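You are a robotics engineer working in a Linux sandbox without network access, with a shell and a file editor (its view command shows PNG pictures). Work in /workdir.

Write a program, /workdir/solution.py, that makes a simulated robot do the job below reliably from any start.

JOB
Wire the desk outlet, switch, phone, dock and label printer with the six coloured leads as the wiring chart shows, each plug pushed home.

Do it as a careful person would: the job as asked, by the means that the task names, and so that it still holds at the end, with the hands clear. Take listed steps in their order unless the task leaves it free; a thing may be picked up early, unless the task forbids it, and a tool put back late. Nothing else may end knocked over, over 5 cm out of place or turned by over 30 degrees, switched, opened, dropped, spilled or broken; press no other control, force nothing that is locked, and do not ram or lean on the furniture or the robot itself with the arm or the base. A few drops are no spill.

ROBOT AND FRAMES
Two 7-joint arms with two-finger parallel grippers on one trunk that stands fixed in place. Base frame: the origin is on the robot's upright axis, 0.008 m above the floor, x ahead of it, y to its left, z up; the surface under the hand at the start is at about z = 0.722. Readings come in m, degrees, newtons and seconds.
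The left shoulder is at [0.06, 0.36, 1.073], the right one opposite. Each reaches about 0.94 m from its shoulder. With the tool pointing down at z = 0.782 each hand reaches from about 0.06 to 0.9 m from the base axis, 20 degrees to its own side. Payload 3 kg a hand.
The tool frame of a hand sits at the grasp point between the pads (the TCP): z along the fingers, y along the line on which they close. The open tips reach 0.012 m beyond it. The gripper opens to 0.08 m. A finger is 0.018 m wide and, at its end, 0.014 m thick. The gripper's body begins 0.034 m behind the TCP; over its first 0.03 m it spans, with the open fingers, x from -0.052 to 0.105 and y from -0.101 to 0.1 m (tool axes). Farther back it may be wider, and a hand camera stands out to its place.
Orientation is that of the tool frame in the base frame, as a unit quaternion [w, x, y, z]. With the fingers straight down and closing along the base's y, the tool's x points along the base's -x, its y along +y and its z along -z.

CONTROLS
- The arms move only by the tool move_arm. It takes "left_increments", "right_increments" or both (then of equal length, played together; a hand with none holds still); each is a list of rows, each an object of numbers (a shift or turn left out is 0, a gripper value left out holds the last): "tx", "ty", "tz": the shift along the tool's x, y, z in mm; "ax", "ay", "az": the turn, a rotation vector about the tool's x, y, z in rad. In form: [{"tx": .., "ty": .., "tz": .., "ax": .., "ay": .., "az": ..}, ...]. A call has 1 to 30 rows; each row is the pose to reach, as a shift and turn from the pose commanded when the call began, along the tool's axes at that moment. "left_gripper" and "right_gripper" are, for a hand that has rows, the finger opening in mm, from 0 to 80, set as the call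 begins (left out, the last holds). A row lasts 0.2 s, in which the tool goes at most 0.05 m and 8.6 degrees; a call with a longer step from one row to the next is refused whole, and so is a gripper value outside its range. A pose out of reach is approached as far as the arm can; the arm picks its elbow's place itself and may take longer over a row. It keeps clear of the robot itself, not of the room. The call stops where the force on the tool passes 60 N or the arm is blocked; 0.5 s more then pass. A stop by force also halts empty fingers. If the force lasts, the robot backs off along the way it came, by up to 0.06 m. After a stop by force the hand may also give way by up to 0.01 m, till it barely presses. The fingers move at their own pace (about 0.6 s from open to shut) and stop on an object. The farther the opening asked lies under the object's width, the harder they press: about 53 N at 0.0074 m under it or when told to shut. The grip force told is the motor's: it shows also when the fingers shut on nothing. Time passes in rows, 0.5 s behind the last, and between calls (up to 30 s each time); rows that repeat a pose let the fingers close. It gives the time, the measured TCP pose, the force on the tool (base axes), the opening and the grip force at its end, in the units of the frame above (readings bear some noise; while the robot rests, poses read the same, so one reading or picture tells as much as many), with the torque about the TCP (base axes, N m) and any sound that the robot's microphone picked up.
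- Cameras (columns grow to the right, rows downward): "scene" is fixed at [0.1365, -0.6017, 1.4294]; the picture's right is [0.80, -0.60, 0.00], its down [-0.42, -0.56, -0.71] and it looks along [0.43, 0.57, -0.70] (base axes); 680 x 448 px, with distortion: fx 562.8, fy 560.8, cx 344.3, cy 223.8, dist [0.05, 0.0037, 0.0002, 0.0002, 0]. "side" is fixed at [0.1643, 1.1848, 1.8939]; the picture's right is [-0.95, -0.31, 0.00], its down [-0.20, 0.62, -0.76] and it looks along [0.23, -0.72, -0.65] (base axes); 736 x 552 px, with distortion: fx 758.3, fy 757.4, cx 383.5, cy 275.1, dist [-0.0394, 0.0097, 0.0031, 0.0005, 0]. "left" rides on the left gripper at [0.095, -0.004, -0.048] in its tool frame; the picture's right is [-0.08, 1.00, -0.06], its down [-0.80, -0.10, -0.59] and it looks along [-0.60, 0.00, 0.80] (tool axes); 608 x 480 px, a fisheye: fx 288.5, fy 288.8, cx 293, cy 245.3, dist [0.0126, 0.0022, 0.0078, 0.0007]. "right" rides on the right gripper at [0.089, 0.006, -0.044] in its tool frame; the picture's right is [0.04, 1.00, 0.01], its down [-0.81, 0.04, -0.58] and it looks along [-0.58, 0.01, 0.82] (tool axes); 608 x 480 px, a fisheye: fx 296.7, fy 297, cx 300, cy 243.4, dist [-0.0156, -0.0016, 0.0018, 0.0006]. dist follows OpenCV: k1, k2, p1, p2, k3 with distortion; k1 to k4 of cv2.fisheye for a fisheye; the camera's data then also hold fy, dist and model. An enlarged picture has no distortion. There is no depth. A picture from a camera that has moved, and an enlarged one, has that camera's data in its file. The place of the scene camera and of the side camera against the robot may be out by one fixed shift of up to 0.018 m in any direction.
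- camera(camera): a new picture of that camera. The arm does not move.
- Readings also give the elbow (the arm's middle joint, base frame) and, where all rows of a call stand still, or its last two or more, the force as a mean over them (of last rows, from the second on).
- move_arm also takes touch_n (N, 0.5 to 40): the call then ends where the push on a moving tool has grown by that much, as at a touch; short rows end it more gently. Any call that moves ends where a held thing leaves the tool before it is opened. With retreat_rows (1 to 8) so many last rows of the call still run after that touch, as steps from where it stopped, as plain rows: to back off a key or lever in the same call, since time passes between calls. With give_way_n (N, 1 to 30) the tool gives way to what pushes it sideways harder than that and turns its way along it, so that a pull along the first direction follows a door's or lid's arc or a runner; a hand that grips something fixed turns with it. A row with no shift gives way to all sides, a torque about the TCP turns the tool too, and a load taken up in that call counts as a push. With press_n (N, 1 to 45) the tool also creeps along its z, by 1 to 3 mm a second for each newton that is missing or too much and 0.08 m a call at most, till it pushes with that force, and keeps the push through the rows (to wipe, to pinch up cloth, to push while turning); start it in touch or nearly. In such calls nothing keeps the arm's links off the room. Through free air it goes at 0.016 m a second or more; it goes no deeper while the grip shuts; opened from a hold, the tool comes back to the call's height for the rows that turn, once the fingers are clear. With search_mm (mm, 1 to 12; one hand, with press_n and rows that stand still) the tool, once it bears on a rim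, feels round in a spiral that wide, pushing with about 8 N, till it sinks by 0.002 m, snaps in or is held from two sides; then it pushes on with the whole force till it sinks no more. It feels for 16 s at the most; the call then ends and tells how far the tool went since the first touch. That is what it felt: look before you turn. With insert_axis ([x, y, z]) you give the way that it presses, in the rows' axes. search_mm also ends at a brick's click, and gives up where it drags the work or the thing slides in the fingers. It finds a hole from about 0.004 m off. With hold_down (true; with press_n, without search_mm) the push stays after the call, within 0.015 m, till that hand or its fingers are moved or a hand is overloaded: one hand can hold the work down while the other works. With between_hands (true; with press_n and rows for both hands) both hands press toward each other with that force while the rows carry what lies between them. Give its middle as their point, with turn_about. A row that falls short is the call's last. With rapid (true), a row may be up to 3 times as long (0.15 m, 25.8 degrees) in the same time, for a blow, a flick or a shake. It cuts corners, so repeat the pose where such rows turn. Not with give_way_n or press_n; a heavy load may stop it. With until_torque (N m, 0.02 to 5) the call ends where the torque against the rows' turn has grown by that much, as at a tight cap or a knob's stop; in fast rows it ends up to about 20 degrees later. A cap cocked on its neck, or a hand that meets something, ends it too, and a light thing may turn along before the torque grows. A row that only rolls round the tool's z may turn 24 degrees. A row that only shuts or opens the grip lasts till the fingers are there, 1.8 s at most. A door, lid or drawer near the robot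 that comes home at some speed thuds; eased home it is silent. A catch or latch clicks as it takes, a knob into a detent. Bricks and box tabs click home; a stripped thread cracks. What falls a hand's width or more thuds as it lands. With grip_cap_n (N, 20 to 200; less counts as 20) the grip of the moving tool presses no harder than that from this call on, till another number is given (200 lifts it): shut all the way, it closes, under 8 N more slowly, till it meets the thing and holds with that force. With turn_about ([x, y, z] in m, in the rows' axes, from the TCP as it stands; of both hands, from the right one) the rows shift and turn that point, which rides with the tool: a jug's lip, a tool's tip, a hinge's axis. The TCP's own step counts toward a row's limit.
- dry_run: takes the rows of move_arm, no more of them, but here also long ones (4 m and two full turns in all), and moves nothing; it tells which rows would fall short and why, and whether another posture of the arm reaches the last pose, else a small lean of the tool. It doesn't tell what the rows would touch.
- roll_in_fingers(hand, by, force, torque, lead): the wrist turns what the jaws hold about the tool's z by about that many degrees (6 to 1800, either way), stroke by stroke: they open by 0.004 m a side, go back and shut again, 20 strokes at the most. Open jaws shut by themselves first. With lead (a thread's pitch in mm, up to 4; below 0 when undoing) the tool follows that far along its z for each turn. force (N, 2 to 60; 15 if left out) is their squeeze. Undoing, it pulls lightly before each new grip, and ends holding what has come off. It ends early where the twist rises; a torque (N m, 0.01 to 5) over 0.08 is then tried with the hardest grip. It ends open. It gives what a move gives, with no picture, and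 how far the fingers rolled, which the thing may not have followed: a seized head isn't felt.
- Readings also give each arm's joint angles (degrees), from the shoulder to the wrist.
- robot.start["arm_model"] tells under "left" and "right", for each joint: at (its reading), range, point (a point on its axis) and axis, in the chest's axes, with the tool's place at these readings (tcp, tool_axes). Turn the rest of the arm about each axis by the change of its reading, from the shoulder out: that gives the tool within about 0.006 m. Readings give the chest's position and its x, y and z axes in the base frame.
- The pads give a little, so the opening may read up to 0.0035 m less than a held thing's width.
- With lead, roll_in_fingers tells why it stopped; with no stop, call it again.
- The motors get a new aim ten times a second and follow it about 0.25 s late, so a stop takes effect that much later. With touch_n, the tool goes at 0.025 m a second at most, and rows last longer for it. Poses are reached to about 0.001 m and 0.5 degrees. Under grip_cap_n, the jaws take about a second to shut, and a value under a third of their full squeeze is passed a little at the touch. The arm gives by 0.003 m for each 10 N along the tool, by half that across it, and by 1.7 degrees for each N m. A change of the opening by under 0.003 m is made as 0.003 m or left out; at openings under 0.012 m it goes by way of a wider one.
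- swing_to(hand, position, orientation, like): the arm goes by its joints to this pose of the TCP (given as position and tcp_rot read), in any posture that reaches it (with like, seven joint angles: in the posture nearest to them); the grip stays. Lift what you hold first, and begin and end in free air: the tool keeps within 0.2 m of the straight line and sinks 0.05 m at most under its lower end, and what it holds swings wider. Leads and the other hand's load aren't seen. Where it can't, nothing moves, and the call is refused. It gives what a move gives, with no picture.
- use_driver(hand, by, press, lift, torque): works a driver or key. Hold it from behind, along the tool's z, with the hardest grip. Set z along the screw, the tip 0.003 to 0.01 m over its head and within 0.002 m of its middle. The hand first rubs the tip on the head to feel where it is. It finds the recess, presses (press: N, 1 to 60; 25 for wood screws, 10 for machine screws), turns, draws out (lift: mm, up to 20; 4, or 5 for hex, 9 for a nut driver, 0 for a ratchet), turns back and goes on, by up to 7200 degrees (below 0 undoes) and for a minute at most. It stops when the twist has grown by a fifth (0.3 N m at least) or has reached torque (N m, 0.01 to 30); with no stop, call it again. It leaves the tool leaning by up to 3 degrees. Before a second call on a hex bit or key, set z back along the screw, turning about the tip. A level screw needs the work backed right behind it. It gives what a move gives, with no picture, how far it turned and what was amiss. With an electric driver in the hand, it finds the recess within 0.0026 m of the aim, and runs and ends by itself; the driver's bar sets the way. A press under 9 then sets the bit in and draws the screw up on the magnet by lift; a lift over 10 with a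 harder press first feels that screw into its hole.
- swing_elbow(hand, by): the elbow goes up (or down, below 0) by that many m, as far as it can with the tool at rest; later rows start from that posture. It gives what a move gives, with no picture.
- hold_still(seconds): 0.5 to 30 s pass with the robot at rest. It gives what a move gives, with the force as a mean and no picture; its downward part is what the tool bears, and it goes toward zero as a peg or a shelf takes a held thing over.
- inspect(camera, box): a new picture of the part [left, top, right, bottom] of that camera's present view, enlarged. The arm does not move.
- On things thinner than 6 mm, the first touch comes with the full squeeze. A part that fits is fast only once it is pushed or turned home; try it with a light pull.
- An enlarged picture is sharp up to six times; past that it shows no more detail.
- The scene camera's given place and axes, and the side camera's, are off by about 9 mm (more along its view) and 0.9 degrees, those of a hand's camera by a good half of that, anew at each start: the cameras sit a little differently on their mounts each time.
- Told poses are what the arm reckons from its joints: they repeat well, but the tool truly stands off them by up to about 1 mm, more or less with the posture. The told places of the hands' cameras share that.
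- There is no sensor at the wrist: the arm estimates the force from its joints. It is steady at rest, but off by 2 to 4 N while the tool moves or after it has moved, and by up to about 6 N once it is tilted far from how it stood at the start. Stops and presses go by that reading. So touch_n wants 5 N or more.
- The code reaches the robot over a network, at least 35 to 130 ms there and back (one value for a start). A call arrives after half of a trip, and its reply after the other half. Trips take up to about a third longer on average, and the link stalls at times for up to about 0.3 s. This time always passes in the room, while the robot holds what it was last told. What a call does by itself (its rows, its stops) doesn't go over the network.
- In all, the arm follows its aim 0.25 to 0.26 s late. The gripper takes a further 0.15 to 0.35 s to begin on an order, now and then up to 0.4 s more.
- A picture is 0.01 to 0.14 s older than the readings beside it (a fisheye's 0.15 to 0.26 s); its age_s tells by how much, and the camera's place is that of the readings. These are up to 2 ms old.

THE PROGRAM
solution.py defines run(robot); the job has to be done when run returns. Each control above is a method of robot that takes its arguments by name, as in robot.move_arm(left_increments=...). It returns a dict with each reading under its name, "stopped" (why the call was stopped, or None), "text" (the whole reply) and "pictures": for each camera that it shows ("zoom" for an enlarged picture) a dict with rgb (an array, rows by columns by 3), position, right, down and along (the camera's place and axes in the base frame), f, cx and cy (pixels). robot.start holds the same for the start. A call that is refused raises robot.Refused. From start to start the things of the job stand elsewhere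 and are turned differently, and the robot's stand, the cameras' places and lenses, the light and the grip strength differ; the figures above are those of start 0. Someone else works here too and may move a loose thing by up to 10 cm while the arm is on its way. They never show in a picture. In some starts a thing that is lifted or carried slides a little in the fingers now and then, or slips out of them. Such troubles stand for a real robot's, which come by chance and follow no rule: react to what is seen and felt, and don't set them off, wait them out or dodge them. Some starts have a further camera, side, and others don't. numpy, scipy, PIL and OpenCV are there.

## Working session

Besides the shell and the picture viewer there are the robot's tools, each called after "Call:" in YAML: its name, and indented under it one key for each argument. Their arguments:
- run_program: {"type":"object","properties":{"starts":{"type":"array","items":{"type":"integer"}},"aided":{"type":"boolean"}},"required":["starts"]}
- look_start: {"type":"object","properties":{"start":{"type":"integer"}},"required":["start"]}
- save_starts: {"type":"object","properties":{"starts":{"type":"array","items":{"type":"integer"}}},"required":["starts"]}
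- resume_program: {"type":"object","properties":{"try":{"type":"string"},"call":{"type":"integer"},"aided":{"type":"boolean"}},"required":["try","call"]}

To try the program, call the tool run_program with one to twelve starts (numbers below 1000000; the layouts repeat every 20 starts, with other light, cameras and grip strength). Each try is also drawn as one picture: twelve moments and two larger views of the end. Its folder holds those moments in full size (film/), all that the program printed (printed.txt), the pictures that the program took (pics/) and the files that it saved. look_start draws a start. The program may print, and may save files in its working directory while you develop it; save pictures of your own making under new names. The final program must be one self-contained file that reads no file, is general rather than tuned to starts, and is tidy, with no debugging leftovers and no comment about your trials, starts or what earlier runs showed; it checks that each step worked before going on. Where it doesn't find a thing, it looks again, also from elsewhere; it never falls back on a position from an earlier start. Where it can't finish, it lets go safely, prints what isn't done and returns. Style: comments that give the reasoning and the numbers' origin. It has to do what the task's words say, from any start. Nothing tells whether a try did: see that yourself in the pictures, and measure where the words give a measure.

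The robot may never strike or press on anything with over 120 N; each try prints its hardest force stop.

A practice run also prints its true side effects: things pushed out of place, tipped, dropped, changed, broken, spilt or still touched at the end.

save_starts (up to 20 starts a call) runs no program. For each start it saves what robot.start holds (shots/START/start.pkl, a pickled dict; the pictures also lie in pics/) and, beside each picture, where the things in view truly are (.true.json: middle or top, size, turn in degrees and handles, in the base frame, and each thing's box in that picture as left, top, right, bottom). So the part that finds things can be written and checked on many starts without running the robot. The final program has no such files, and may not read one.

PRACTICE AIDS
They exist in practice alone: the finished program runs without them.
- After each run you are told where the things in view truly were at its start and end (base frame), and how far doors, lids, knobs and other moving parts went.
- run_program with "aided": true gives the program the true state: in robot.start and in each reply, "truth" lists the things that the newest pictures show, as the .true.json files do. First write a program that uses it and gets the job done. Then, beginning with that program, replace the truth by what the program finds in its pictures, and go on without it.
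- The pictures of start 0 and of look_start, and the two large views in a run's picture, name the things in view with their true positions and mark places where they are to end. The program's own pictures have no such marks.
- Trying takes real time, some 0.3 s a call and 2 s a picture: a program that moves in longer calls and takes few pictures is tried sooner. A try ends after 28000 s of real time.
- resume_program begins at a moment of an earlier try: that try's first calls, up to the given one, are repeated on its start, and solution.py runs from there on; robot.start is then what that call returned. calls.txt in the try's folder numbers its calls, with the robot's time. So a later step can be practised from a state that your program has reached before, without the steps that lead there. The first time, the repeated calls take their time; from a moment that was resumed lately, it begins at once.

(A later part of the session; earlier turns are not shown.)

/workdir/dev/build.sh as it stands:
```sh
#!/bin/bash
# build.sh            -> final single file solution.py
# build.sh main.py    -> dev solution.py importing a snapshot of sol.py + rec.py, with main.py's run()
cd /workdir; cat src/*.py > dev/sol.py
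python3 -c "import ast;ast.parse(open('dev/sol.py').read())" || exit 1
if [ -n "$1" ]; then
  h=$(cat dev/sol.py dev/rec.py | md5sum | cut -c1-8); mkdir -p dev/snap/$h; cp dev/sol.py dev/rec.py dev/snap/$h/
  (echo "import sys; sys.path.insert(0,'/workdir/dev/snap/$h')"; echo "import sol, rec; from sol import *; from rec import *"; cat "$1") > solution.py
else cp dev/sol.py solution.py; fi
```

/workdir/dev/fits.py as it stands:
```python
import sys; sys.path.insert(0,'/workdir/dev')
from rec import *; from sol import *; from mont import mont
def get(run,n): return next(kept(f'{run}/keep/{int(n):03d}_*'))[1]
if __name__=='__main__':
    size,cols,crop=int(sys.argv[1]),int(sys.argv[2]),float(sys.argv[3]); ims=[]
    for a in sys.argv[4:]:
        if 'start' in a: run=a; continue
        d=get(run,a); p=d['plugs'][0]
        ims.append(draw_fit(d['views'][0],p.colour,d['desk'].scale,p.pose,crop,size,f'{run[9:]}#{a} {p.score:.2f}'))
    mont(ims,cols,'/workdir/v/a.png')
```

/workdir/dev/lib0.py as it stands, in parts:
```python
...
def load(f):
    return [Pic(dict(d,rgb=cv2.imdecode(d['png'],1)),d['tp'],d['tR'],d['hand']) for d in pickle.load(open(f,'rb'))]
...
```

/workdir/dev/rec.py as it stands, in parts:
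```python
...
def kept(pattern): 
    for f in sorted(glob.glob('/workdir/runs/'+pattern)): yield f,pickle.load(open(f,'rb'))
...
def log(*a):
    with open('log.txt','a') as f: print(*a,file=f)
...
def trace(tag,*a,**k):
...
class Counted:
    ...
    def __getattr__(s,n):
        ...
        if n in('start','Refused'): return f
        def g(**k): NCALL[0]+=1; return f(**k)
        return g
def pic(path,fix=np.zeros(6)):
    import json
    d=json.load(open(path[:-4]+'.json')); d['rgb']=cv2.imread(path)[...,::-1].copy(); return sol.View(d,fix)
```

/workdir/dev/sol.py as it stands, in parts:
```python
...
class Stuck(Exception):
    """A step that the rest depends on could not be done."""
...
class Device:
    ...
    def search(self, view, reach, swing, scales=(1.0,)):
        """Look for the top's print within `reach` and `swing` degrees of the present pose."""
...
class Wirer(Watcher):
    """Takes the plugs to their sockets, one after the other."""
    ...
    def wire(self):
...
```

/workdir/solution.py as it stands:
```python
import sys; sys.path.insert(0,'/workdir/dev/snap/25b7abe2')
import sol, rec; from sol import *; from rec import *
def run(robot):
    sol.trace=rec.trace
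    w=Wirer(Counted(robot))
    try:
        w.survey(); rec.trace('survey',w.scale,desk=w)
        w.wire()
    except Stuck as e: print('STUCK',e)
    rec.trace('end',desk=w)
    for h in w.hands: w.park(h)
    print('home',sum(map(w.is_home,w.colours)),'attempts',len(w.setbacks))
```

```bash
cd /workdir && cat > dev/sum.py <<'E'
import sys,re
args=sys.argv[1:]; only='-f' in args; args=[a for a in args if a!='-f']
for run in args:
    print('==',run); cur=[]; last=None; rep=0
    for l in open(f'/workdir/runs/{run}/log.txt'):
        w=l.split()
        if len(w)<2: continue
        B=re.findall(r'\[[^\]]*\]',l); t=w[1]
        if t=='CHOSE': cur=[w[0].split('|')[0],re.sub(r"[(',)]",'',w[2][:3]+' '+w[3][:6]+w[4])]; port=w[4][0]
        elif t=='study': cur.append(w[2])
        elif t=='plan': cur.append(re.sub(r'\.\d','',B[0]+B[1]).replace(' ',',')+('cov ' if 'True' in l else '')+''.join(re.findall(r'crowd \S+ lean \S+|NO GRASP',l)).replace('crowd ','c').replace(' lean ','l'))
        elif t=='hover' and float(w[2])<0.55: cur.append('HOVER'+w[2])
        elif t=='gripped' and abs(float(w[2])+1-float(w[3]))>1: cur.append('GRIP%s/%s'%(w[2],w[3]))
        elif t=='fits' and float(w[9])>float(w[2])+0.12: cur.append('SLIP'+B[1])
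        elif t=='held': cur.append('h'+w[2]+w[-1])
        elif t=='push': cur.append('%s:%s%s'%(w[2],B[0][1:].split()[0],'*' if w[-1]!='0' else ''))
        elif t=='search': cur.append('S'+w[2]+':'+B[0][1:].split()[0])
        elif t=='touched': cur.append('TOUCH'+B[0].split()[-1][:-1])
        elif t=='pinch': cur.append('PINCH'+' '.join(w[2:5]))
        elif t=='carried' and w[2]=='False': cur.append('CARRYSTOP')
        elif t=='backed' and cur: cur.append('BACK')
        elif t=='measure' and cur and any(':' in c for c in cur):
            m=re.search(r' %s (\S+) \[(\S+)'%port,l); cur.append('=>%s(%s)'%(m[2],m[1]))
        elif t=='RESULT':
            key=(cur[1],len(cur)); rep=rep+1 if key==last else 0; last=key
            if rep<2 and not(only and w[-1]=='True' and not re.search('SLIP|S20|S44|STOP',' '.join(cur))): print(*cur,'' if w[-1]=='True' else 'X')
            cur=[]
E
python3 dev/sum.py 012_start12 012_start17 012_start18 2>&1; python3 dev/sum.py 012_start14 | head -24;  python3 dev/sum.py 012_start19 | head -30
```

```text
== 012_start12
104 red PHON2 #8 [-112,-411,6][-0,1,1]c0.0l8 h0.69#11 10:-0.2* 28:-0.3* =>0.2(0.80) 
145 bla SWIT0 #16 [-73,140,6][-26,5,2]c0.0l8 h0.49#19 10:-4.6 28:-0.5* =>-0.1(0.65) 
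184 yel OUTL0 #24 [-162,8,6][24,1,0]c0.7l8 SLIP[4.4 0.7 -1.8 -0.8 -5.8 -0.1] h0.71#27 10:-0.3 28:3.3* =>-0.1(0.83) 
225 yel SWIT1 #31 [-168,-45,6][-61,-0,2]c0.0l8 h0.67#34 10:-0.6* 28:-0.6* =>-0.2(0.91) 
262 whi PRIN0 #39 [-97,-342,5][8,1,1]c0.0l15 h0.54#42 10:0.8* 28:0.8* =>-0.3(0.77) 
302 whi DOCK2 #47 [-72,-306,5][14,1,1]c0.0l8 h0.57#50 10:-1.4* 28:-1.1* =>-0.3(0.82) 
342 red DOCK0 #54 [-94,-491,8][-72,11,1]c0.0l22 h0.70#57 10:-0.8* 28:-0.7* =>-0.2(0.84) 
379 gre DOCK1 #61 [-72,-120,5][26,-0,-2]c0.0l15 TOUCH12.9 X
400 blu SWIT2 #65 [-72,-155,6][17,1,-2]c2.9l8 X
406 bla OUTL1 #67 [-85,137,5][73,-0,-5]cov c0.0l15 h0.50#70 10:-6.2 S20:-0.5 28:-0.4* =>-0.6(0.75) 
443 gre DOCK1 #74 [-72,-120,5][26,-0,-2]c0.1l8 h0.58#77 10:-3.0 28:-0.2* =>0.1(0.83) 
479 gre PHON1 #82 [-96,-77,5][65,-1,-3]c0.0l8 h0.67#85 10:0.1* 28:-0.1* =>-0.0(0.83) 
520 blu SWIT2 #89 [-72,-155,6][17,1,-2]c2.9l8 TOUCH6.5 X
540 blu SWIT2 #93 [-72,-155,6][18,1,3]c3.2l8 PINCH13 [0.4 0.0] GRIP1.80/5.00 X
565 blu SWIT2 #97 [-115,61,8][37,8,-0]cov c5.8l31 X
572 blu SWIT2 #99 [-115,61,7][37,7,-0]cov c6.0l31 PINCH16 [0.7 0.1] GRIP1.80/5.00 X
595 blu SWIT2 #103 [-179,-34,5][32,1,-4]c0.0l8 h0.64#106 10:-0.4* 28:-0.5* =>-0.1(0.75) 
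632 blu PHON0 #111 [-81,-162,6][-23,0,0]c0.0l8 PINCH14 [0.1 0.0] X
659 blu PHON0 #116 [-150,-216,15][-47,0,4]c0.0l8 h0.71#119 10:-4.3 28:0.1* =>-0.2(0.80) 
== 012_start17
141 yel OUTL0 #12 [-124,36,6][-34,1,1]c0.0l8 h0.74#15 10:-5.0 28:0.4* =>0.2(0.84) 
181 yel SWIT1 #20 [-170,27,6][-98,1,3]c0.1l8 h0.62#23 10:-5.5 28:-0.1* =>0.0(0.89) 
222 bla SWIT0 #27 [-131,86,4][-9,0,5]cov c8.9l8 X
229 bla OUTL1 #29 [-127,115,4][-24,0,3]c1.9l0 h0.50#32 10:-8.1 S20:-5.1 28:-1.1* =>-0.5(0.78) 
265 bla SWIT0 #36 [-123,56,4][-47,-0,5]c4.7l8 X
272 whi PRIN0 #39 [-126,-344,4][1,0,0]c0.0l22 HOVER0.46 SLIP[-2.2 0.6 -1.6 -1.1 9.2 -0.1] h0.71#42 10:-10.4 S20:-8.5 =>-0.9(0.16) X
313 whi DOCK2 #46 [-106,-278,4][28,1,-0]c0.0l15 h0.68#49 10:-10.1 S20:-4.6 28:-2.2 40:-1.5* =>-0.7(0.81) 
356 whi PRIN0 X
381 whi PRIN0 #58 [-95,-489,6][-18,8,4]c0.0l22 h0.64#61 10:-7.7 S20:-6.4 28:-1.5* =>-0.4(0.78) 
422 gre DOCK1 #66 [-53,-105,4][-4,-0,4]c0.0l8 h0.62#69 10:-5.8 28:0.1* =>0.1(0.85) 
462 gre PHON1 #74 [-54,-71,4][53,2,-2]c0.2l22 h0.48#77 10:-8.2 28:-2.4* =>-0.0(0.83) 
502 blu SWIT2 #81 [-123,-168,5][10,0,-1]c0.0l8 h0.66#84 10:-10.1 S20:0.9 28:0.8* =>-0.1(0.69) 
540 blu PHON0 #89 [-96,-219,3][-49,-0,3]c0.0l8 h0.60#92 10:-6.3 28:-0.2* =>0.0(0.82) 
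580 red PHON2 #97 [-124,-428,5][25,0,-1]c0.0l8 h0.68#100 10:-5.5 28:-0.0* =>0.1(0.80) 
620 red DOCK0 #105 [-69,-509,5][-33,0,1]c0.0l8 h0.64#108 10:-5.9 28:-0.1* =>-0.0(0.83) 
661 bla SWIT0 #112 [-124,56,4][-47,-0,-4]c5.4l8 PINCH16 [0.6 0.0] GRIP1.40/5.00 X
684 bla SWIT0 #116 [-117,48,4][-15,0,0]cov c3.8l8 PINCH14 [0.9 0.0] GRIP2.00/5.00 X
708 bla SWIT0 #120 [-203,3,5][-49,0,7]c0.0l8 h0.59#123 10:-8.3 S20:-0.5 28:-0.6* =>0.2(0.66) 
== 012_start18
105 yel OUTL0 #8 [-39,97,6][13,0,1]c0.0l15 h0.57#11 10:-4.7 28:0.5* =>0.1(0.88) 
144 red PHON2 #16 [-146,-416,6][32,0,0]c3.1l8 X
154 yel SWIT1 #19 [-35,37,6][-38,-0,0]c0.0l22 h0.76#22 10:0.0* 28:0.1* =>0.1(0.90) 
194 bla SWIT0 #26 [-132,132,5][-10,0,2]c5.0l8 X
201 gre DOCK1 #29 [-63,-109,5][-5,0,-1]c0.0l8 h0.45#32 10:-5.3 28:0.1* =>0.2(0.82) 
242 blu SWIT2 #36 [-123,-204,6][39,0,-1]c3.7l8 X
248 gre PHON1 #39 [-90,-111,4][70,-0,-0]c0.2l22 h0.65#42 10:-5.7 28:-0.3* =>-0.0(0.82) 
287 bla SWIT0 #46 [-132,132,5][-10,0,-2]c4.7l0 PINCH12 [0.6 0.0] GRIP1.20/5.00 X
312 bla OUTL1 #50 [-162,164,5][17,0,-2]c0.0l8 h0.51#53 10:-6.7 S20:-5.4 28:-0.8* =>-0.4(0.71) 
349 bla SWIT0 #57 [-153,7,5][-64,0,4]c0.2l8 h0.48#60 10:-4.5 28:0.1* =>-0.1(0.65) 
385 whi PRIN0 #65 [-86,-371,5][25,0,-1]c0.0l22 h0.55#68 10:-4.9 28:-0.9* =>-0.4(0.81) 
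424 whi DOCK2 #72 [-109,-320,5][49,0,-0]c2.3l22 X
431 whi DOCK2 #74 [-109,-320,5][49,0,0]c3.6l22 PINCH17 [0.1 0.0] TOUCH2.1 CARRYSTOP X
456 whi DOCK2 #78 [-72,-350,5][32,0,0]cov c0.2l22 h0.74#81 10:-9.4 S20:-0.6 28:-0.7* =>-0.5(0.83) 
493 blu SWIT2 #85 [-123,-204,6][39,-0,-0]cov c7.1l8 #87 PINCH39 [2.0 0.0] GRIP1.80/5.00 CARRYSTOP X
525 blu SWIT2 #90 [-153,-73,6][-7,0,1]c0.0l8 h0.65#93 10:0.1* 28:0.1* =>-0.1(0.77) 
561 blu PHON0 #98 [-155,-226,5][-41,0,1]c0.0l8 TOUCH11.5 X
586 blu PHON0 #103 [-152,-229,5][-71,0,0]c0.1l8 h0.68#106 10:-5.0 28:0.7* =>-0.1(0.81) 
627 red PHON2 #111 [-140,-413,6][33,-0,-1]c0.0l8 h0.66#114 10:-11.0 S20:-0.5 28:-0.6* =>-0.4(0.78) 
== 012_start14
112 whi PRIN0 #9 [-55,-353,4][48,1,0]c0.0l22 GRIP24.70/16.86 X
138 gre PHON1 #14 [-120,-36,4][33,-0,-4]cov c1.6l8 SLIP[6.7 -0.6 -1.6 4.6 -3.3 0.4] h0.66#17 10:-4.5 28:-0.1 =>-5.5(0.86) X
179 gre PHON1 #22 [-14,-147,27][0,0,0]c0.0l8 10:-5.5 28:-5.0 40:-4.8 S44:-1.2 =>-1.2(0.82) 
216 yel SWIT1 #29 [-78,-6,5][22,1,1]c0.0l8 h0.74#32 10:-2.2 28:-0.0* =>0.1(0.86) 
255 blu SWIT2 #36 [-111,-214,6][-3,0,0]c0.1l8 h0.64#39 10:0.0* 28:-0.0* =>0.2(0.72) 
292 blu PHON0 #44 [-57,-251,5][-54,0,2]c0.0l22 TOUCH9.8 X
316 gre PHON1 #49 [-10,-149,27][-0,0,0]c0.0l8 10:-1.2 28:0.1 =>-0.0(0.82) 
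350 yel OUTL0 #56 [-135,73,6][32,1,-1]c0.0l8 h0.69#59 10:-6.1 28:-0.2* =>0.2(0.83) 
390 bla SWIT0 #63 [-140,115,5][-12,0,2]c3.8l9 X
397 bla OUTL1 #65 [-144,198,5][14,-0,-1]c0.0l8 h0.54#68 10:-6.7 S20:-4.3 28:-0.1* =>-0.4(0.80) 
433 bla SWIT0 #72 [-133,86,4][-52,-0,4]c0.0l8 h0.54#75 10:-0.7* 28:-0.7* =>0.0(0.74) 
469 blu PHON0 #80 [-57,-250,5][-55,0,3]c0.0l21 SLIP[8.6 -0.4 0.2 -1.7 -1.8 0.3] h0.70#83 10:-1.8 28:4.4* =>-0.4(0.82) 
509 whi PRIN0 #88 [-55,-353,4][48,1,1]c0.0l22 GRIP25.10/16.86 X
535 red PHON2 #93 [-187,-365,6][-4,2,1]c0.0l8 h0.67#96 10:-6.3 28:-0.3* =>0.0(0.78) 
576 red DOCK0 #101 [-230,-428,5][-84,1,4]c0.0l8 h0.66#104 10:-3.6 28:0.1* =>-0.3(0.81) 
617 gre DOCK1 #108 [-40,-220,4][-28,0,4]c1.8l14 SLIP[8.7 -1.1 -0.5 -2.9 -1.7 0.1] h0.53#111 10:-3.9 28:-0.4 =>-4.3(0.83) X
653 gre DOCK1 #116 [-17,-335,27][-0,0,0]c0.0l8 10:-4.3 28:-3.2 40:-1.6 =>-1.6(0.82) X
689 gre DOCK1 #123 [-15,-335,27][-0,0,0]c0.0l8 10:-1.7 28:0.3* =>-0.0(0.84) 
723 whi PRIN0 #130 [-51,-354,4][54,1,0]cov c0.1l22 h0.47#133 10:-12.1 S20:-4.3 28:-3.9* =>-0.6(0.81) 
764 whi DOCK2 #137 [-77,-291,4][58,1,0]cov c2.1l15 X
771 whi DOCK2 #139 [-77,-291,4][58,1,0]cov c2.1l22 HOVER0.44 CARRYSTOP CARRYSTOP X
799 whi DOCK2 #144 X
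806 whi DOCK2 #145 X
== 012_start19
150 whi PRIN0 #13 [-101,-385,3][2,0,2]c0.0l22 HOVER0.50 SLIP[-2.1 -0.5 -0.0 -2.6 -1.1 0.1] h0.69#16 10:-6.8 S20:-4.6 28:-3.7 40:-3.7 S44:-2.0 =>-1.2(0.81) 
194 whi DOCK2 #21 [-89,-319,3][32,0,-0]c0.0l15 h0.73#24 10:-9.9 S20:-3.7 28:-3.7 40:-3.6 S44:-3.0 =>-1.9(0.82) X
238 whi DOCK2 #29 [-15,-374,26][0,0,0]c0.0l15 10:-1.8 28:-0.5* =>-0.5(0.85) 
272 yel OUTL0 #36 [-85,40,5][-22,0,2]c3.4l8 X
282 bla OUTL1 #38 [-191,132,4][-9,0,3]c0.0l8 h0.47#41 10:-6.1 S20:-2.8 28:-0.7* =>-0.4(0.74) 
319 gre DOCK1 #45 [-123,-209,3][-36,0,3]c0.0l22 h0.57#48 10:-5.9 28:0.1* =>0.1(0.84) 
355 yel SWIT1 #53 [-98,16,6][-7,-0,1]c0.7l8 SLIP[5.5 -0.7 -0.2 -1.3 0.1 -0.0] h0.72#56 10:1.5* 28:1.4* =>0.2(0.88) 
394 yel OUTL0 #60 [-64,49,5][-9,0,2]c0.0l8 h0.67#63 10:-5.7 28:0.1* =>0.2(0.80) 
431 bla SWIT0 #67 [-125,-23,5][-21,2,-2]c0.0l8 h0.51#70 10:-0.5* 28:-0.4* =>0.1(0.67) 
467 blu SWIT2 #74 [-49,-154,6][-1,0,1]c0.0l8 h0.72#77 10:-11.7 S20:-1.0 28:-1.0* =>-0.0(0.73) 
504 blu PHON0 #82 [-63,-236,5][-13,0,2]c0.0l8 h0.65#85 10:-5.8 28:0.2* =>0.1(0.79) 
544 gre PHON1 #90 [-102,-71,5][79,8,-0]cov c0.0l8 X
563 red PHON2 #94 [-129,-364,6][-34,5,-0]c1.8l8 X
582 gre PHON1 #98 [-102,-71,6][79,8,-2]cov c0.0l8 X
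601 red PHON2 #102 [-129,-364,6][-34,5,-2]c2.0l8 X
620 red DOCK0 #105 [-199,-420,4][-52,0,3]c0.0l8 h0.65#108 10:-5.0 28:0.4* =>-0.4(0.83) 
656 gre PHON1 #113 [-102,-71,5][79,8,0]cov c0.0l8 X
674 red PHON2 #117 [-126,-362,7][-35,6,-3]c1.4l8 #119 PINCH64 [3.3 0.0] GRIP0.00/5.00 X
705 gre PHON1 #123 [-101,-71,6][77,6,-1]cov c0.0l8 PINCH13 [0.1 0.0] X
724 red PHON2 #128 [-119,-368,4][-58,0,0]c0.0l22 #130 PINCH64 [3.3 1.4] GRIP0.00/5.00 X
754 gre PHON1 #134 [-101,-70,5][77,7,0]cov c0.0l8 X
772 gre PHON1 #138 X
783 gre PHON1 #140 X
803 red PHON2 #144 [-119,-370,5][-66,0,0]c0.1l22 h0.74#147 10:-6.3 28:-0.4* =>0.1(0.79) 
844 gre PHON1 #152 [-100,-71,5][77,3,-12]cov c0.0l8 X
862 gre PHON1 #156 X
873 gre PHON1 #158 X
923 gre PHON1 #168 [-100,-71,5][77,5,1]cov c0.1l15 X
941 gre PHON1 #172 X
```

```bash
cd /workdir && grep -h touched runs/012_*/log.txt; grep -h "carried False" runs/012_*/log.txt | cut -c1-150; python3 - <<'E' 2>&1 | tail -12
import glob,re,numpy as np,collections
np.set_printoptions(precision=2,suppress=True,linewidth=150)
R=collections.defaultdict(list)
for f in glob.glob('/workdir/runs/012_*/log.txt'):
    for l in open(f):
        w=l.split()
        if w[1]=='CHOSE': c=w[2]; c='net' if c in('red','blue','yellow') else c
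        if w[1]=='fits': R[c].append([float(x) for x in re.findall(r'-?\d+\.\d+',l)])
for c,r in R.items():
    r=np.array(r); print(c,len(r),np.median(r,0)); print('   mad',1.48*np.median(abs(r-np.median(r,0)),0), 'gain',np.percentile(r[:,7]-r[:,0],[50,75,90]))
E
python3 dev/t7.py 0 012_start12 61 111 012_start19 90 94 012_start14 9 139 63 012_start18 26 98 2>&1 | tail
```

```text
390|702s touched [0.7 1.1 12.9] [-0.9 -0.3 2.7] 
530|967s touched [-2.0 -0.0 6.5] [-1.0 1.0 -1.4] 
306|520s touched [-0.2 -1.1 9.8] [0.1 0.6 1.3] 
440|778s touched [0.3 -0.5 2.1] [-1.0 -1.8 2.5] 
576|1049s touched [0.2 0.2 11.5] [-0.6 0.4 1.5] 
783|1419s carried False [5.3 1.6 -2.4] 2.30 stopped in row 18 (right hand): the force on the tool changed by as much as was asked; the commanded pose 
784|1422s carried False [8.1 2.3 -2.1] 2.30 stopped in row 4 (right hand): the force on the tool changed by as much as was asked; the commanded pose n
445|807s carried False [0.0 1.5 0.3] 3.20 stopped in row 18 (right hand): the force on the tool changed by as much as was asked; the commanded pose no
514|959s carried False [-2.2 0.1 -0.5] 2.10 stopped in row 3 (left hand): the force on the tool changed by as much as was asked; the commanded pose no
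green 9 [ 0.57  0.    0.    0.4   0.7   0.1   0.1   0.61  2.3  -0.1  -0.4   0.2  -1.7   0.1 ]
   mad [0.12 0.15 0.44 0.59 3.7  0.3  0.3  0.07 5.77 0.59 0.44 4.59 2.37 0.  ] gain [0.04 0.11 0.15]
net 29 [ 0.66  0.1   0.    0.5  -1.4  -0.1   0.    0.68  0.5  -0.1   0.2  -1.3  -0.4   0.  ]
   mad [0.04 0.15 0.44 0.59 1.78 0.44 0.15 0.03 0.59 0.44 0.74 1.78 0.74 0.15] gain [0.01 0.02 0.09]
black 10 [ 0.51  0.05 -0.15  0.45 -1.65  0.2   0.    0.53 -0.35 -0.1   0.75  0.55  0.75  0.  ]
   mad [0.04 0.22 0.67 0.15 6.51 0.44 0.22 0.03 1.26 0.74 0.52 5.77 0.89 0.22] gain [0.01 0.04 0.07]
white 10 [ 0.56 -0.7   0.25  0.1  -0.15 -0.3  -0.1   0.69 -1.85  0.25 -0.15 -0.75 -1.2   0.  ]
   mad [0.1  0.37 0.59 0.52 0.96 0.74 0.22 0.06 0.67 0.52 0.44 1.11 3.33 0.15] gain [0.07 0.1  0.17]
```

View /workdir/v/a.png

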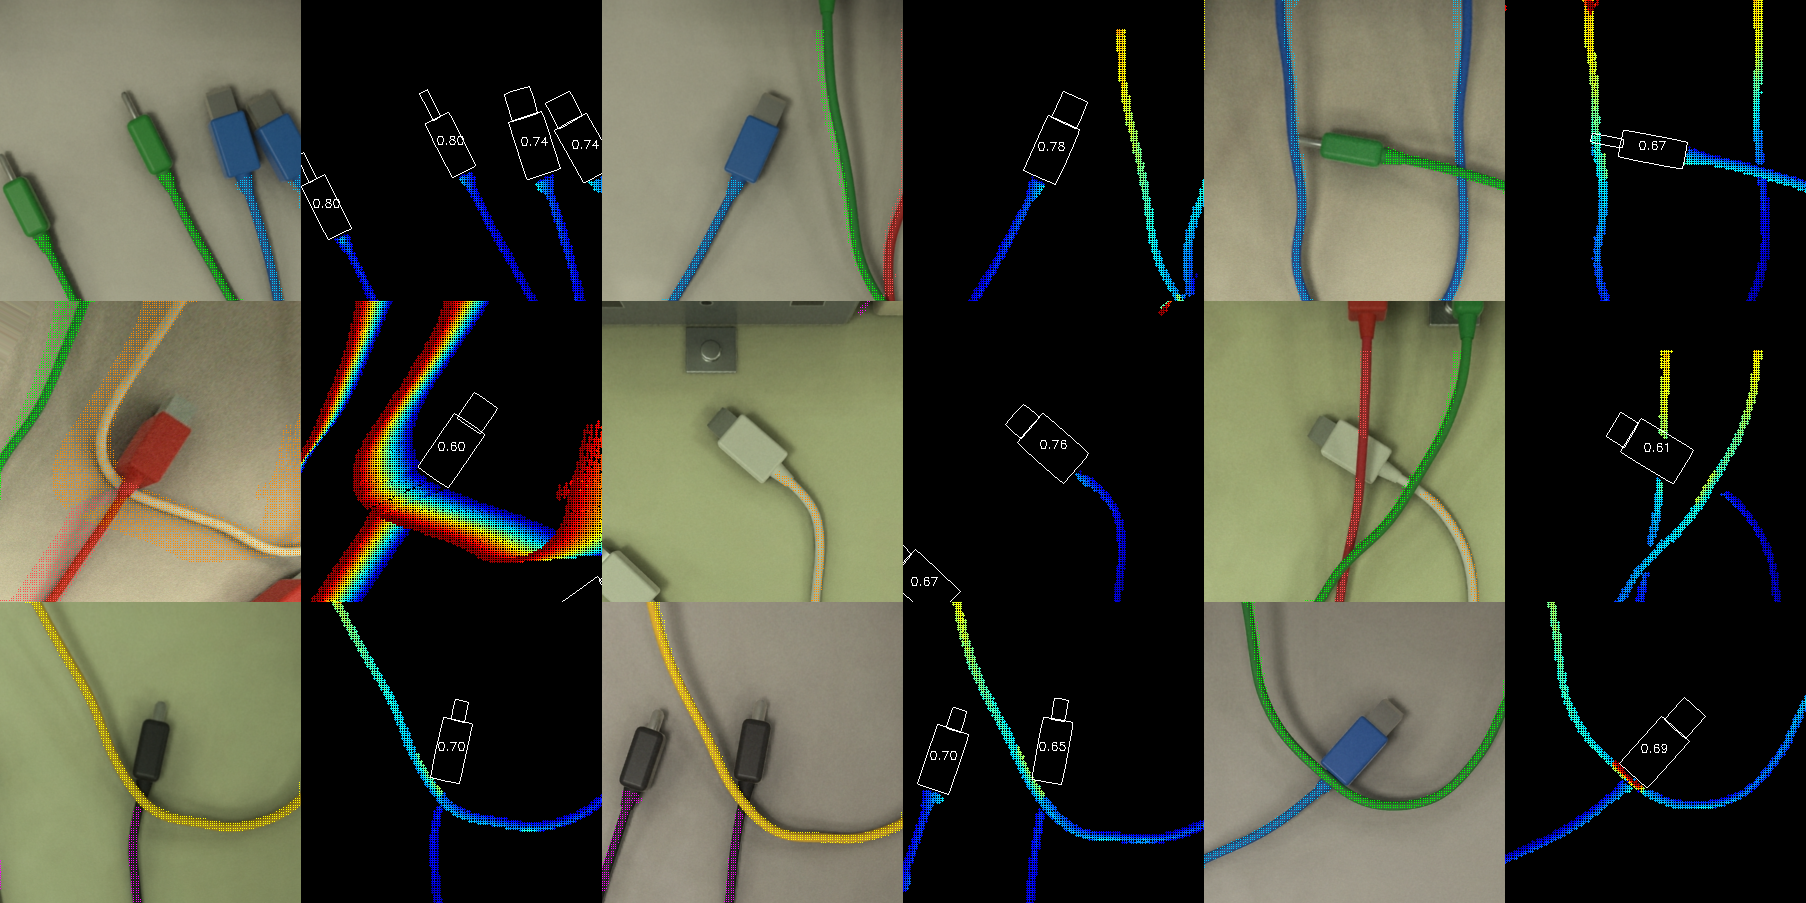

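```bash
cd /workdir && python3 - <<'E'
s=open('dev/rec.py').read()
s=s.replace('''        def g(**k): NCALL[0]+=1; return f(**k)
''','''        def g(**k):
            NCALL[0]+=1; r=f(**k); t=r.get('text','')
            odd=[l for l in t.splitlines() if not l.startswith(('time_s','left_','right_','chest','heard: snap','picture')) and l.strip()]
            if n=='move_arm':
                h='left' if 'left_increments' in k else 'right'
                with open('moves.txt','a') as o: print(NCALL[0],h,len(k[h+'_increments']),{a:b for a,b in k.items() if 'incr' not in a and 'axis' not in a},r[h+'_position'],r[h+'_ft_force'],r[h+'_opening'],r[h+'_grip_force'],r[h+'_joint angles'],odd,file=o)
            return r
''')
s+='''
class Enough(Exception): pass
def restore(robot,run,call,results=99):
    import re
    n=[int(m[1]) for l in open(f'/workdir/runs/{run}/log.txt') for m in [re.search(r'#(\\d+)',l)] if m and int(l.split('|')[0])<=call and l.split()[1] not in('pinch',)][-1]
    w=next(kept(f'{run}/keep/{n:03d}_*'))[1]['desk']; R=Counted(robot); NCALL[0]=call
    new=sol.Wirer(R)
    for h,o in zip(new.hands,w.hands): h.fix=o.fix
    for k,v in w.__dict__.items():
        if k not in('left','right','hands','active'): setattr(new,k,v)
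    for d in new.devices.values(): d.seen_by=None
    count=[0]
    def tr(tag,*a,**k):
        trace(tag,*a,**k); count[0]+=tag=='RESULT'
        if count[0]>=results: raise sol.Stuck('enough')
    sol.trace=tr
    return new
'''
open('dev/rec.py','w').write(s)
E
cat > dev/resume.sh <<'E'
#!/bin/bash
# resume.sh RUN CALL [max results] [keep setbacks 0/1] -> dev solution.py for resume_program
cat > /workdir/dev/m_resume.py <<P
def run(robot):
    w=restore(robot,'$1',$2,${3:-99})
    if not ${4:-0}: w.setbacks=[]
    try: w.wire()
    except Stuck as e: print('STUCK',e)
    print('home',sum(map(w.is_home,w.colours)))
P
/workdir/dev/build.sh dev/m_resume.py
E
chmod +x dev/resume.sh
awk -F'|' '$1>=544 && $1<=582' runs/012_start19/log.txt | cut -c1-170; sed -n '548,565p' runs/012_start19/calls.txt | tr '\n' ';'; awk -F'|' '$1>=120 && $1<=132' runs/012_start14/log.txt | cut -c1-200;  sed -n '122,130p' runs/012_start14/calls.txt | tr '\n' ';'
```

```text
544|987s scan #88 red0.83[-199,-422,7] red0.72[-129,-365,7] gre0.77[-102,-72,7] gre0.47[-114,-310,7]
544|987s CHOSE green ('PHONE', 1) 1.39 
549|993s measure PHONE left [2.1 -160.8 -2.2] 0.47 0 0.80 [-0.2 0.1 0.9] 2 0.14 [-0.1 0.4 0.2] 1 0.13 [-0.9 0.3 -0.1] #89
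555|1001s study #90 gre0.67[-102,-71,6]
555|1001s plan green ('PHONE', 1) left [-102.3 -71.1 5.9] True #91 ypr[79.1 8.4 -0.8] cost 0.3 crowd 0.0 lean 8 grip[-6.0 -0.1 9.0] open 24 stance[79.1 8.4 -0.8]
556|1003s RESULT green ('PHONE', 1) False 
563|1013s scan #92 red0.83[-199,-421,7] red0.72[-129,-364,7] gre0.77[-103,-71,7] gre0.49[-133,-304,7] gre0.49[-109,-313,7]
563|1013s CHOSE red ('PHONE', 2) 2.60 
568|1019s measure PHONE left [2.2 -161.1 -2.3] 0.46 0 0.80 [-0.2 0.1 0.8] 2 0.15 [0.3 -0.4 -0.2] 1 0.13 [0.4 -0.1 -0.1] #93
574|1028s study #94 red0.60[-129,-364,7] red0.64[-198,-421,6]
574|1028s plan red ('PHONE', 2) left [-129.2 -364.5 6.7] False #95 ypr[-34.5 5.6 -0.4] cost 4.9 crowd 1.8 lean 8 grip[1.0 -0.1 10.9] open 21 stance[-34.5 5.6 -0.4]
575|1030s RESULT red ('PHONE', 2) False 
582|1040s scan #96 red0.83[-199,-422,7] red0.72[-129,-364,7] gre0.74[-103,-72,7] gre0.50[-112,-311,7] gre0.49[-133,-155,7]
582|1040s CHOSE green ('PHONE', 1) 5.39 
548 1147.6 s move_arm;549 1147.7 s inspect;550 1151.9 s move_arm;551 1152.0 s inspect;552 1155.0 s move_arm;553 1155.1 s inspect;554 1158.1 s move_arm;555 1158.2 s inspect;556 1162.3 s move_arm;557 1166.3 s move_arm;558 1166.3 s inspect;559 1169.9 s move_arm;560 1170.0 s inspect;561 1174.1 s move_arm;562 1177.7 s move_arm;563 1177.8 s inspect;564 1181.8 s move_arm;565 1185.8 s move_arm;123|158s study #9 whi0.76[-55,-354,5] whi0.67[-114,-298,5]
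123|158s plan white ('PRINTER', 0) right [-55.2 -353.9 4.8] False #10 ypr[48.7 1.2 0.5] cost 3.0 crowd 0.0 lean 22 grip[-3.3 -0.0 10.3] open 36 stance[23.7 1.3 -0.0]
126|163s hover 0.55 [-0.6 0.3 0.4] #11
128|166s gripped 24.70 16.86 [0.6 0.6 1.5] 
130|168s RESULT white ('PRINTER', 0) False 
122 210.7 s move_arm;123 210.8 s inspect;124 214.8 s move_arm;125 219.4 s move_arm;126 219.5 s inspect;127 222.8 s move_arm;128 224.6 s move_arm;129 226.2 s move_arm;130 227.9 s move_arm;
```

```bash
cd /workdir && for r in 12 14 18; do grep -B2 touched runs/012_start$r/log.txt | grep -v touched | cut -c1-175; done; dev/resume.sh 012_start19 537 2
```

```text
386|695s plan green ('DOCK', 1) right [-72.6 -120.2 5.2] False #62 ypr[26.7 -0.7 -2.0] cost 0.7 crowd 0.0 lean 15 grip[-3.0 -0.3 9.7] open 23 stance[26.7 -0.7 -2.0]
389|700s hover 0.78 [1.0 0.1 -0.3] #63
--
526|960s plan blue ('SWITCH', 2) left [-72.6 -155.8 6.2] False #90 ypr[17.9 1.3 -2.5] cost 6.9 crowd 2.9 lean 8 grip[-3.0 0.0 13.0] open 27 stance[17.9 1.3 -2.5]
529|965s hover 0.86 [0.5 0.1 -0.2] #91
302|512s plan blue ('PHONE', 0) right [-57.2 -251.0 5.4] False #45 ypr[-54.8 0.6 2.2] cost 4.0 crowd 0.0 lean 22 grip[-3.3 0.4 10.3] open 28 stance[-29.8 0.7 2.2]
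305|518s hover 0.84 [1.8 0.3 0.1] #46
437|771s plan white ('DOCK', 2) right [-109.4 -320.8 5.4] False #75 ypr[49.4 0.1 0.9] cost 7.2 crowd 3.6 lean 22 grip[-10.0 0.2 10.2] open 29 stance[49.4 0.1 0.9]
437|771s pinch 17 [0.1 0.0] #76
--
572|1042s plan blue ('PHONE', 0) left [-155.9 -226.5 5.7] False #99 ypr[-41.7 0.5 1.6] cost 1.8 crowd 0.0 lean 8 grip[1.0 0.2 9.2] open 21 stance[-41.7 0.5 1.6]
575|1047s hover 0.76 [1.0 -0.0 -0.2] #100
```

Call:
resume_program:
  try: "012_start19"
  call: 537

```text
start 19: the program ran to its end; ended at 1332 s after 108 calls; force stops 0; side effects: none; picture: runs/013_start19/film.png
truly, at the start (base frame, m): yellow lead middle [0.497, 0.261, 0.727]; yellow plug middle [0.608, 0.275, 0.729], turned -100.0 degrees; yellow plug middle [0.601, 0.249, 0.729], turned -86.0 degrees; black lead middle [0.436, 0.255, 0.726]; black plug middle [0.483, 0.341, 0.728], turned -87.0 degrees; black plug middle [0.572, 0.22, 0.728], turned -52.0 degrees; blue lead middle [0.577, 0.04, 0.726]; blue plug middle [0.689, 0.095, 0.729], turned -87.0 degrees; blue plug middle [0.681, 0.011, 0.729], turned -75.0 degrees; green lead middle [0.512, 0.095, 0.725]; green plug middle [0.603, 0.18, 0.728], turned -72.0 degrees; green plug middle [0.629, 0.021, 0.728], turned -114.0 degrees; red lead middle [0.491, -0.141, 0.724]; red plug middle [0.6, -0.102, 0.729], turned -82.0 degrees; red plug middle [0.595, -0.196, 0.729], turned -125.0 degrees; white lead middle [0.58, -0.118, 0.726]
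truly, at the end (base frame, m): yellow lead middle [0.568, 0.311, 0.74]; yellow plug middle [0.647, 0.423, 0.752], turned -76.0 degrees; yellow plug middle [0.687, 0.252, 0.751], turned -77.0 degrees; black lead middle [0.563, 0.334, 0.735]; black plug middle [0.655, 0.382, 0.752], turned -78.0 degrees; black plug middle [0.676, 0.293, 0.751], turned -77.0 degrees; blue lead middle [0.602, 0.146, 0.737]; blue plug middle [0.697, 0.21, 0.752], turned -77.0 degrees; blue plug middle [0.715, 0.14, 0.751], turned -77.0 degrees; green lead middle [0.644, -0.012, 0.737]; green plug middle [0.726, 0.097, 0.752], turned -76.0 degrees; green plug middle [0.763, -0.074, 0.751], turned -77.0 degrees; red lead middle [0.532, -0.118, 0.726]; red plug middle [0.657, -0.131, 0.729], turned -110.0 degrees; red plug middle [0.601, -0.202, 0.729], turned -130.0 degrees; white lead middle [0.681, -0.169, 0.737]
STUCK enough
home 10
```

```bash
cd /workdir && python3 dev/sum.py 013_start19; grep -v "\[\]$" runs/013_start19/moves.txt | cut -c1-520 | head -8
```

```text
== 013_start19
574 gre PHON1 #7 [-101,-71,5][80,6,-0]cov c0.0l8 h0.54#10 10:-13.1 S20:-4.8 28:-4.7 40:-4.0 S44:-3.3 =>-2.7(0.84) X
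618 gre PHON1 #15 [-13,-160,27][0,0,0]c0.0l8 10:-2.7 28:-0.3* =>-0.3(0.83) 
541 left 11 {'left_gripper': 80.0} [0.7036, 0.1007, 0.8732] [1.0, 0.4, 0.4] 0.0798 0.0 [56.7, 45.5, -40.9, 95.5, 36.9, 47.8, -10.5] ["left joints allow a turn about the tool's z of: [250.0, -140.0]"]
543 left 11 {'left_gripper': 80.0} [0.7128, 0.0732, 0.8727] [0.8, 1.6, 1.7] 0.0798 0.0 [62.0, 54.4, -49.3, 86.7, 41.3, 56.5, 41.7] ["left joints allow a turn about the tool's z of: [290.0, -80.0]"]
545 left 5 {'left_gripper': 77.0} [0.7168, 0.0919, 0.8592] [-0.2, 0.7, 2.0] 0.0768 0.2 [63.1, 50.8, -45.6, 97.1, 39.4, 37.4, 15.8] ["left joints allow a turn about the tool's z of: [270.0, -110.0]"]
546 left 20 {'touch_n': 10} [0.717, 0.0928, 0.777] [0.6, 1.2, 1.7] 0.0768 0.0 [58.8, 59.0, -39.7, 93.7, 44.0, 31.7, 14.4] ["left joints allow a turn about the tool's z of: [280.0, -110.0]"]
547 left 10 {'touch_n': 15} [0.7262, 0.0946, 0.7771] [-1.5, 0.9, 1.3] 0.0768 0.2 [57.1, 59.8, -39.4, 91.2, 43.1, 33.4, 14.3] ["left joints allow a turn about the tool's z of: [280.0, -110.0]", "stopped in row 8 (left hand): the force on the tool changed by as much as was asked; the commanded pose now lies on the row's line, as far along as the tool got"]
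548 left 1 {} [0.7163, 0.0927, 0.7779] [1.0, 1.0, 1.7] 0.0768 0.0 [58.7, 58.6, -39.4, 94.0, 43.4, 31.4, 14.3] ["left joints allow a turn about the tool's z of: [280.0, -110.0]"]
549 left 3 {} [0.7166, 0.0924, 0.8585] [1.9, 1.1, 1.2] 0.0768 0.0 [62.3, 50.3, -44.6, 97.3, 38.0, 37.0, 16.4] ["left joints allow a turn about the tool's z of: [270.0, -110.0]"]
550 left 7 {'left_gripper': 80.0} [0.7045, 0.1016, 0.873] [1.4, 1.3, 0.3] 0.0798 0.0 [54.7, 44.5, -38.6, 95.5, 34.8, 47.2, -10.0] ["left joints allow a turn about the tool's z of: [240.0, -140.0]"]
```

```bash
cd /workdir && sed -i "s/and l.strip()\]/and l.strip() and 'joints allow' not in l]/" dev/rec.py; cat > solution.py <<'E'
def run(robot):
    print('\n'.join(l for l in robot.start['text'].splitlines() if not l.startswith(('right_','chest','time'))))
E
grep -v "of: \[[-0-9., ]*\]\"\]$" runs/013_start19/moves.txt | grep -v "changed by as much\|sank" | cut -c1-600 | head -5
```

```text
(no output)
```

Call:
resume_program:
  try: "012_start19"
  call: 556

```text
start 19: the program ran to its end; ended at 1162 s after 0 calls; force stops 0; side effects: none; picture: runs/014_start19/film.png
truly, at the start (base frame, m): yellow lead middle [0.497, 0.261, 0.727]; yellow plug middle [0.608, 0.275, 0.729], turned -100.0 degrees; yellow plug middle [0.601, 0.249, 0.729], turned -86.0 degrees; black lead middle [0.436, 0.255, 0.726]; black plug middle [0.483, 0.341, 0.728], turned -87.0 degrees; black plug middle [0.572, 0.22, 0.728], turned -52.0 degrees; blue lead middle [0.577, 0.04, 0.726]; blue plug middle [0.689, 0.095, 0.729], turned -87.0 degrees; blue plug middle [0.681, 0.011, 0.729], turned -75.0 degrees; green lead middle [0.512, 0.095, 0.725]; green plug middle [0.603, 0.18, 0.728], turned -72.0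 degrees; green plug middle [0.629, 0.021, 0.728], turned -114.0 degrees; red lead middle [0.491, -0.141, 0.724]; red plug middle [0.6, -0.102, 0.729], turned -82.0 degrees; red plug middle [0.595, -0.196, 0.729], turned -125.0 degrees; white lead middle [0.58, -0.118, 0.726]
truly, at the end (base frame, m): yellow lead middle [0.568, 0.311, 0.74]; yellow plug middle [0.647, 0.423, 0.752], turned -76.0 degrees; yellow plug middle [0.687, 0.252, 0.751], turned -77.0 degrees; black lead middle [0.563, 0.334, 0.735]; black plug middle [0.655, 0.382, 0.752], turned -78.0 degrees; black plug middle [0.676, 0.293, 0.751], turned -77.0 degrees; blue lead middle [0.601, 0.148, 0.736]; blue plug middle [0.697, 0.21, 0.752], turned -77.0 degrees; blue plug middle [0.716, 0.139, 0.751], turned -77.0 degrees; green lead middle [0.627, -0.006, 0.733]; green plug middle [0.615, 0.165, 0.729], turned 2.0 degrees; green plug middle [0.763, -0.074, 0.751], turned -77.0 degrees; red lead middle [0.532, -0.118, 0.726]; red plug middle [0.657, -0.131, 0.729], turned -110.0 degrees; red plug middle [0.601, -0.202, 0.729], turned -130.0 degrees; white lead middle [0.681, -0.169, 0.737]
left_position: [0.6043, 0.1335, 0.8713]
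left_tcp_rot: [0.021, -0.598, 0.801, 0.014]
left_ft_force: [0.1, -0.1, 0.6]
left_wrist_torque: [0.12, -0.01, -0.21]
left_opening: 0.0236
left_grip_force: 0.0
left_joint angles: [163.8, -30.5, -139.4, 117.0, -33.0, 43.9, 118.9]
left_elbow: [0.281, 0.3679, 1.3141]
left hand out of reach, approached as far as the arm can: row 3 (row 3: joint 1, 7 at its end (1 is at the shoulder); short by 0.006 m and 4.0 degrees)
left joints allow a turn about the tool's z of: [340.0, 0.0]
```

```bash
cd /workdir && python3 - <<'E' 2>&1 | tail -20
import pickle
s=pickle.load(open('shots/3/start.pkl','rb')); m=s['arm_model']
for h in ('left','right'):
    J=m[h]['joints'] if 'joints' in m[h] else m[h]
    print(h,list(m[h].keys()),[ (j['at'],j['range']) for j in J])
E
python3 dev/fits.py 300 6 0.035 012_start12 63 012_start18 100 012_start14 141 012_start17 41 012_start19 15 2>&1 | tail -3; awk -F'|' '$1>=771 && $1<=800' runs/012_start14/log.txt | cut -c1-190
```

```text
Traceback (most recent call last):
  File "<stdin>", line 5, in <module>
TypeError: string indices must be integers, not 'str'
771|1383s study #137 whi0.65[-78,-292,5]
771|1383s plan white ('DOCK', 2) right [-77.8 -291.8 4.7] True #138 ypr[58.6 1.0 0.3] cost 6.3 crowd 2.1 lean 15 grip[-3.3 -0.0 11.5] open 36 stance[33.6 1.1 -0.2]
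771|1383s RESULT white ('DOCK', 2) False 
771|1383s CHOSE white ('DOCK', 2) 5.33 
777|1394s study #139 whi0.61[-78,-292,5]
777|1394s plan white ('DOCK', 2) right [-77.9 -291.6 4.8] True #140 ypr[58.7 1.3 0.3] cost 6.1 crowd 2.1 lean 22 grip[-3.3 -0.0 10.3] open 36 stance[33.7 1.4 -0.2]
780|1399s hover 0.44 [-0.3 -0.5 0.1] #141
782|1409s gripped 16.00 16.86 [6.5 -3.7 8.3] 
783|1419s carried False [5.3 1.6 -2.4] 2.30 stopped in row 18 (right hand): the force on the tool changed by as much as was asked; the commanded pose now lies on the row's line, as far along
784|1422s carried False [8.1 2.3 -2.1] 2.30 stopped in row 4 (right hand): the force on the tool changed by as much as was asked; the commanded pose now lies on the row's line, as far along 
792|1442s measure DOCK right [0.0 -335.5 -0.3] -0.01 0 0.83 [-1.2 -0.7 0.1] 1 0.85 [-0.0 0.0 -0.0] 2 0.25 [-1.9 -0.4 0.9] #142
792|1442s RESULT white ('DOCK', 2) False 
799|1452s scan #143 whi0.50[-13,-175,7] whi0.49[-17,23,7] whi0.48[-54,-586,7]
799|1452s CHOSE white ('DOCK', 2) 6.59 
```

View /workdir/v/a.png

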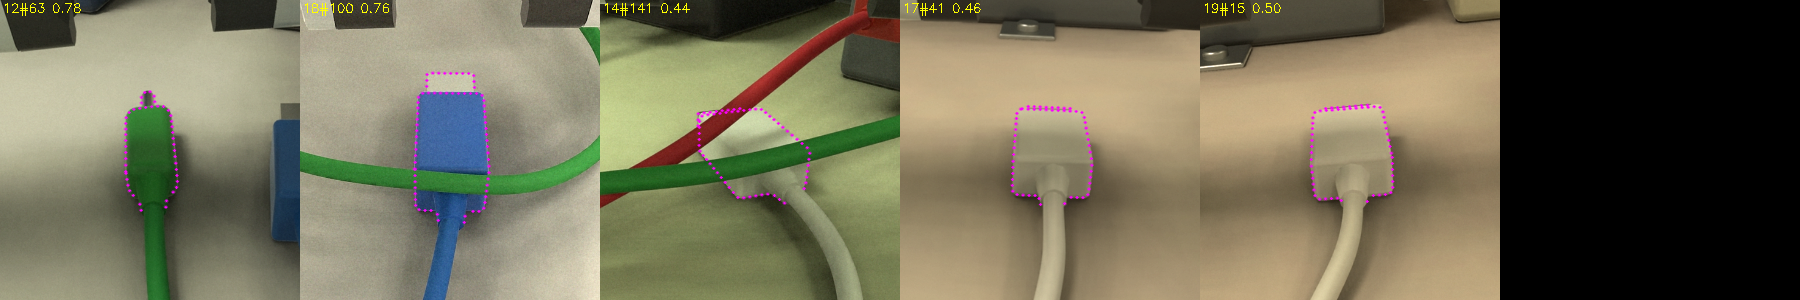

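```bash
cd /workdir && python3 - <<'E' 2>&1 | tail -20
import pickle
s=pickle.load(open('shots/3/start.pkl','rb')); m=s['arm_model']
for h in ('left','right'): print(h,m[h]['range'],m[h]['at'])
E
cat > solution.py <<'E'
def run(robot):
    for h in ('left','right'):
        if robot.start[h+'_position'][2]<0.8:
            robot.inspect(camera=h,box=[190,90,410,310]); print(robot.start[h+'_opening'])
E
```

```text
left [[-164.0, 164.0], [-99.0, 99.0], [-164.0, 164.0], [6.0, 174.0], [-164.0, 164.0], [-33.0, 179.0], [-209.0, 119.0]] [18.73, 7.45, 4.88, 107.57, -0.7, 65.01, 23.87]
right [[-164.0, 164.0], [-99.0, 99.0], [-164.0, 164.0], [6.0, 174.0], [-164.0, 164.0], [-33.0, 179.0], [-209.0, 119.0]] [0.3, -6.51, 0.7, 135.54, 0.09, 50.96, 0.81]
```

Call:
resume_program:
  try: "012_start12"
  call: 390

```text
start 12: the program ran to its end; ended at 780 s after 1 calls; force stops 0; side effects: hd blue lead a is still touched; picture: runs/015_start12/film.png
truly, at the start (base frame, m): yellow lead middle [0.433, 0.014, 0.737]; yellow plug middle [0.538, 0.09, 0.741], turned -63.0 degrees; yellow plug middle [0.515, 0.022, 0.741], turned -31.0 degrees; black lead middle [0.501, 0.219, 0.739]; black plug middle [0.619, 0.225, 0.741], turned -113.0 degrees; black plug middle [0.566, 0.229, 0.74], turned -31.0 degrees; blue lead middle [0.54, -0.129, 0.737]; blue plug middle [0.636, -0.069, 0.741], turned -70.0 degrees; blue plug middle [0.635, -0.091, 0.741], turned -58.0 degrees; green lead middle [0.524, -0.06, 0.737]; green plug middle [0.605, 0.02, 0.739], turned -60.0 degrees; green plug middle [0.634, -0.032, 0.739], turned -60.0 degrees; red lead middle [0.499, -0.346, 0.737]; red plug middle [0.61, -0.327, 0.741], turned -88.0 degrees; red plug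 middle [0.607, -0.366, 0.741], turned -90.0 degrees; white lead middle [0.522, -0.231, 0.737]
truly, at the end (base frame, m): yellow lead middle [0.582, 0.176, 0.749]; yellow plug middle [0.679, 0.264, 0.762], turned -87.0 degrees; yellow plug middle [0.688, 0.09, 0.762], turned -89.0 degrees; black lead middle [0.576, 0.124, 0.741]; black plug middle [0.684, 0.13, 0.761], turned -87.0 degrees; black plug middle [0.607, 0.223, 0.74], turned -14.0 degrees; blue lead middle [0.54, -0.129, 0.737]; blue plug middle [0.637, -0.069, 0.741], turned -69.0 degrees; blue plug middle [0.635, -0.091, 0.741], turned -58.0 degrees; green lead middle [0.524, -0.06, 0.737]; green plug middle [0.605, 0.02, 0.739], turned -60.0 degrees; green plug middle [0.634, -0.032, 0.739], turned -60.0 degrees; red lead middle [0.596, -0.176, 0.75]; red plug middle [0.705, -0.145, 0.762], turned -87.0 degrees; red plug middle [0.702, -0.206, 0.762], turned -87.0 degrees; white lead middle [0.604, -0.336, 0.749]
0.0238
```

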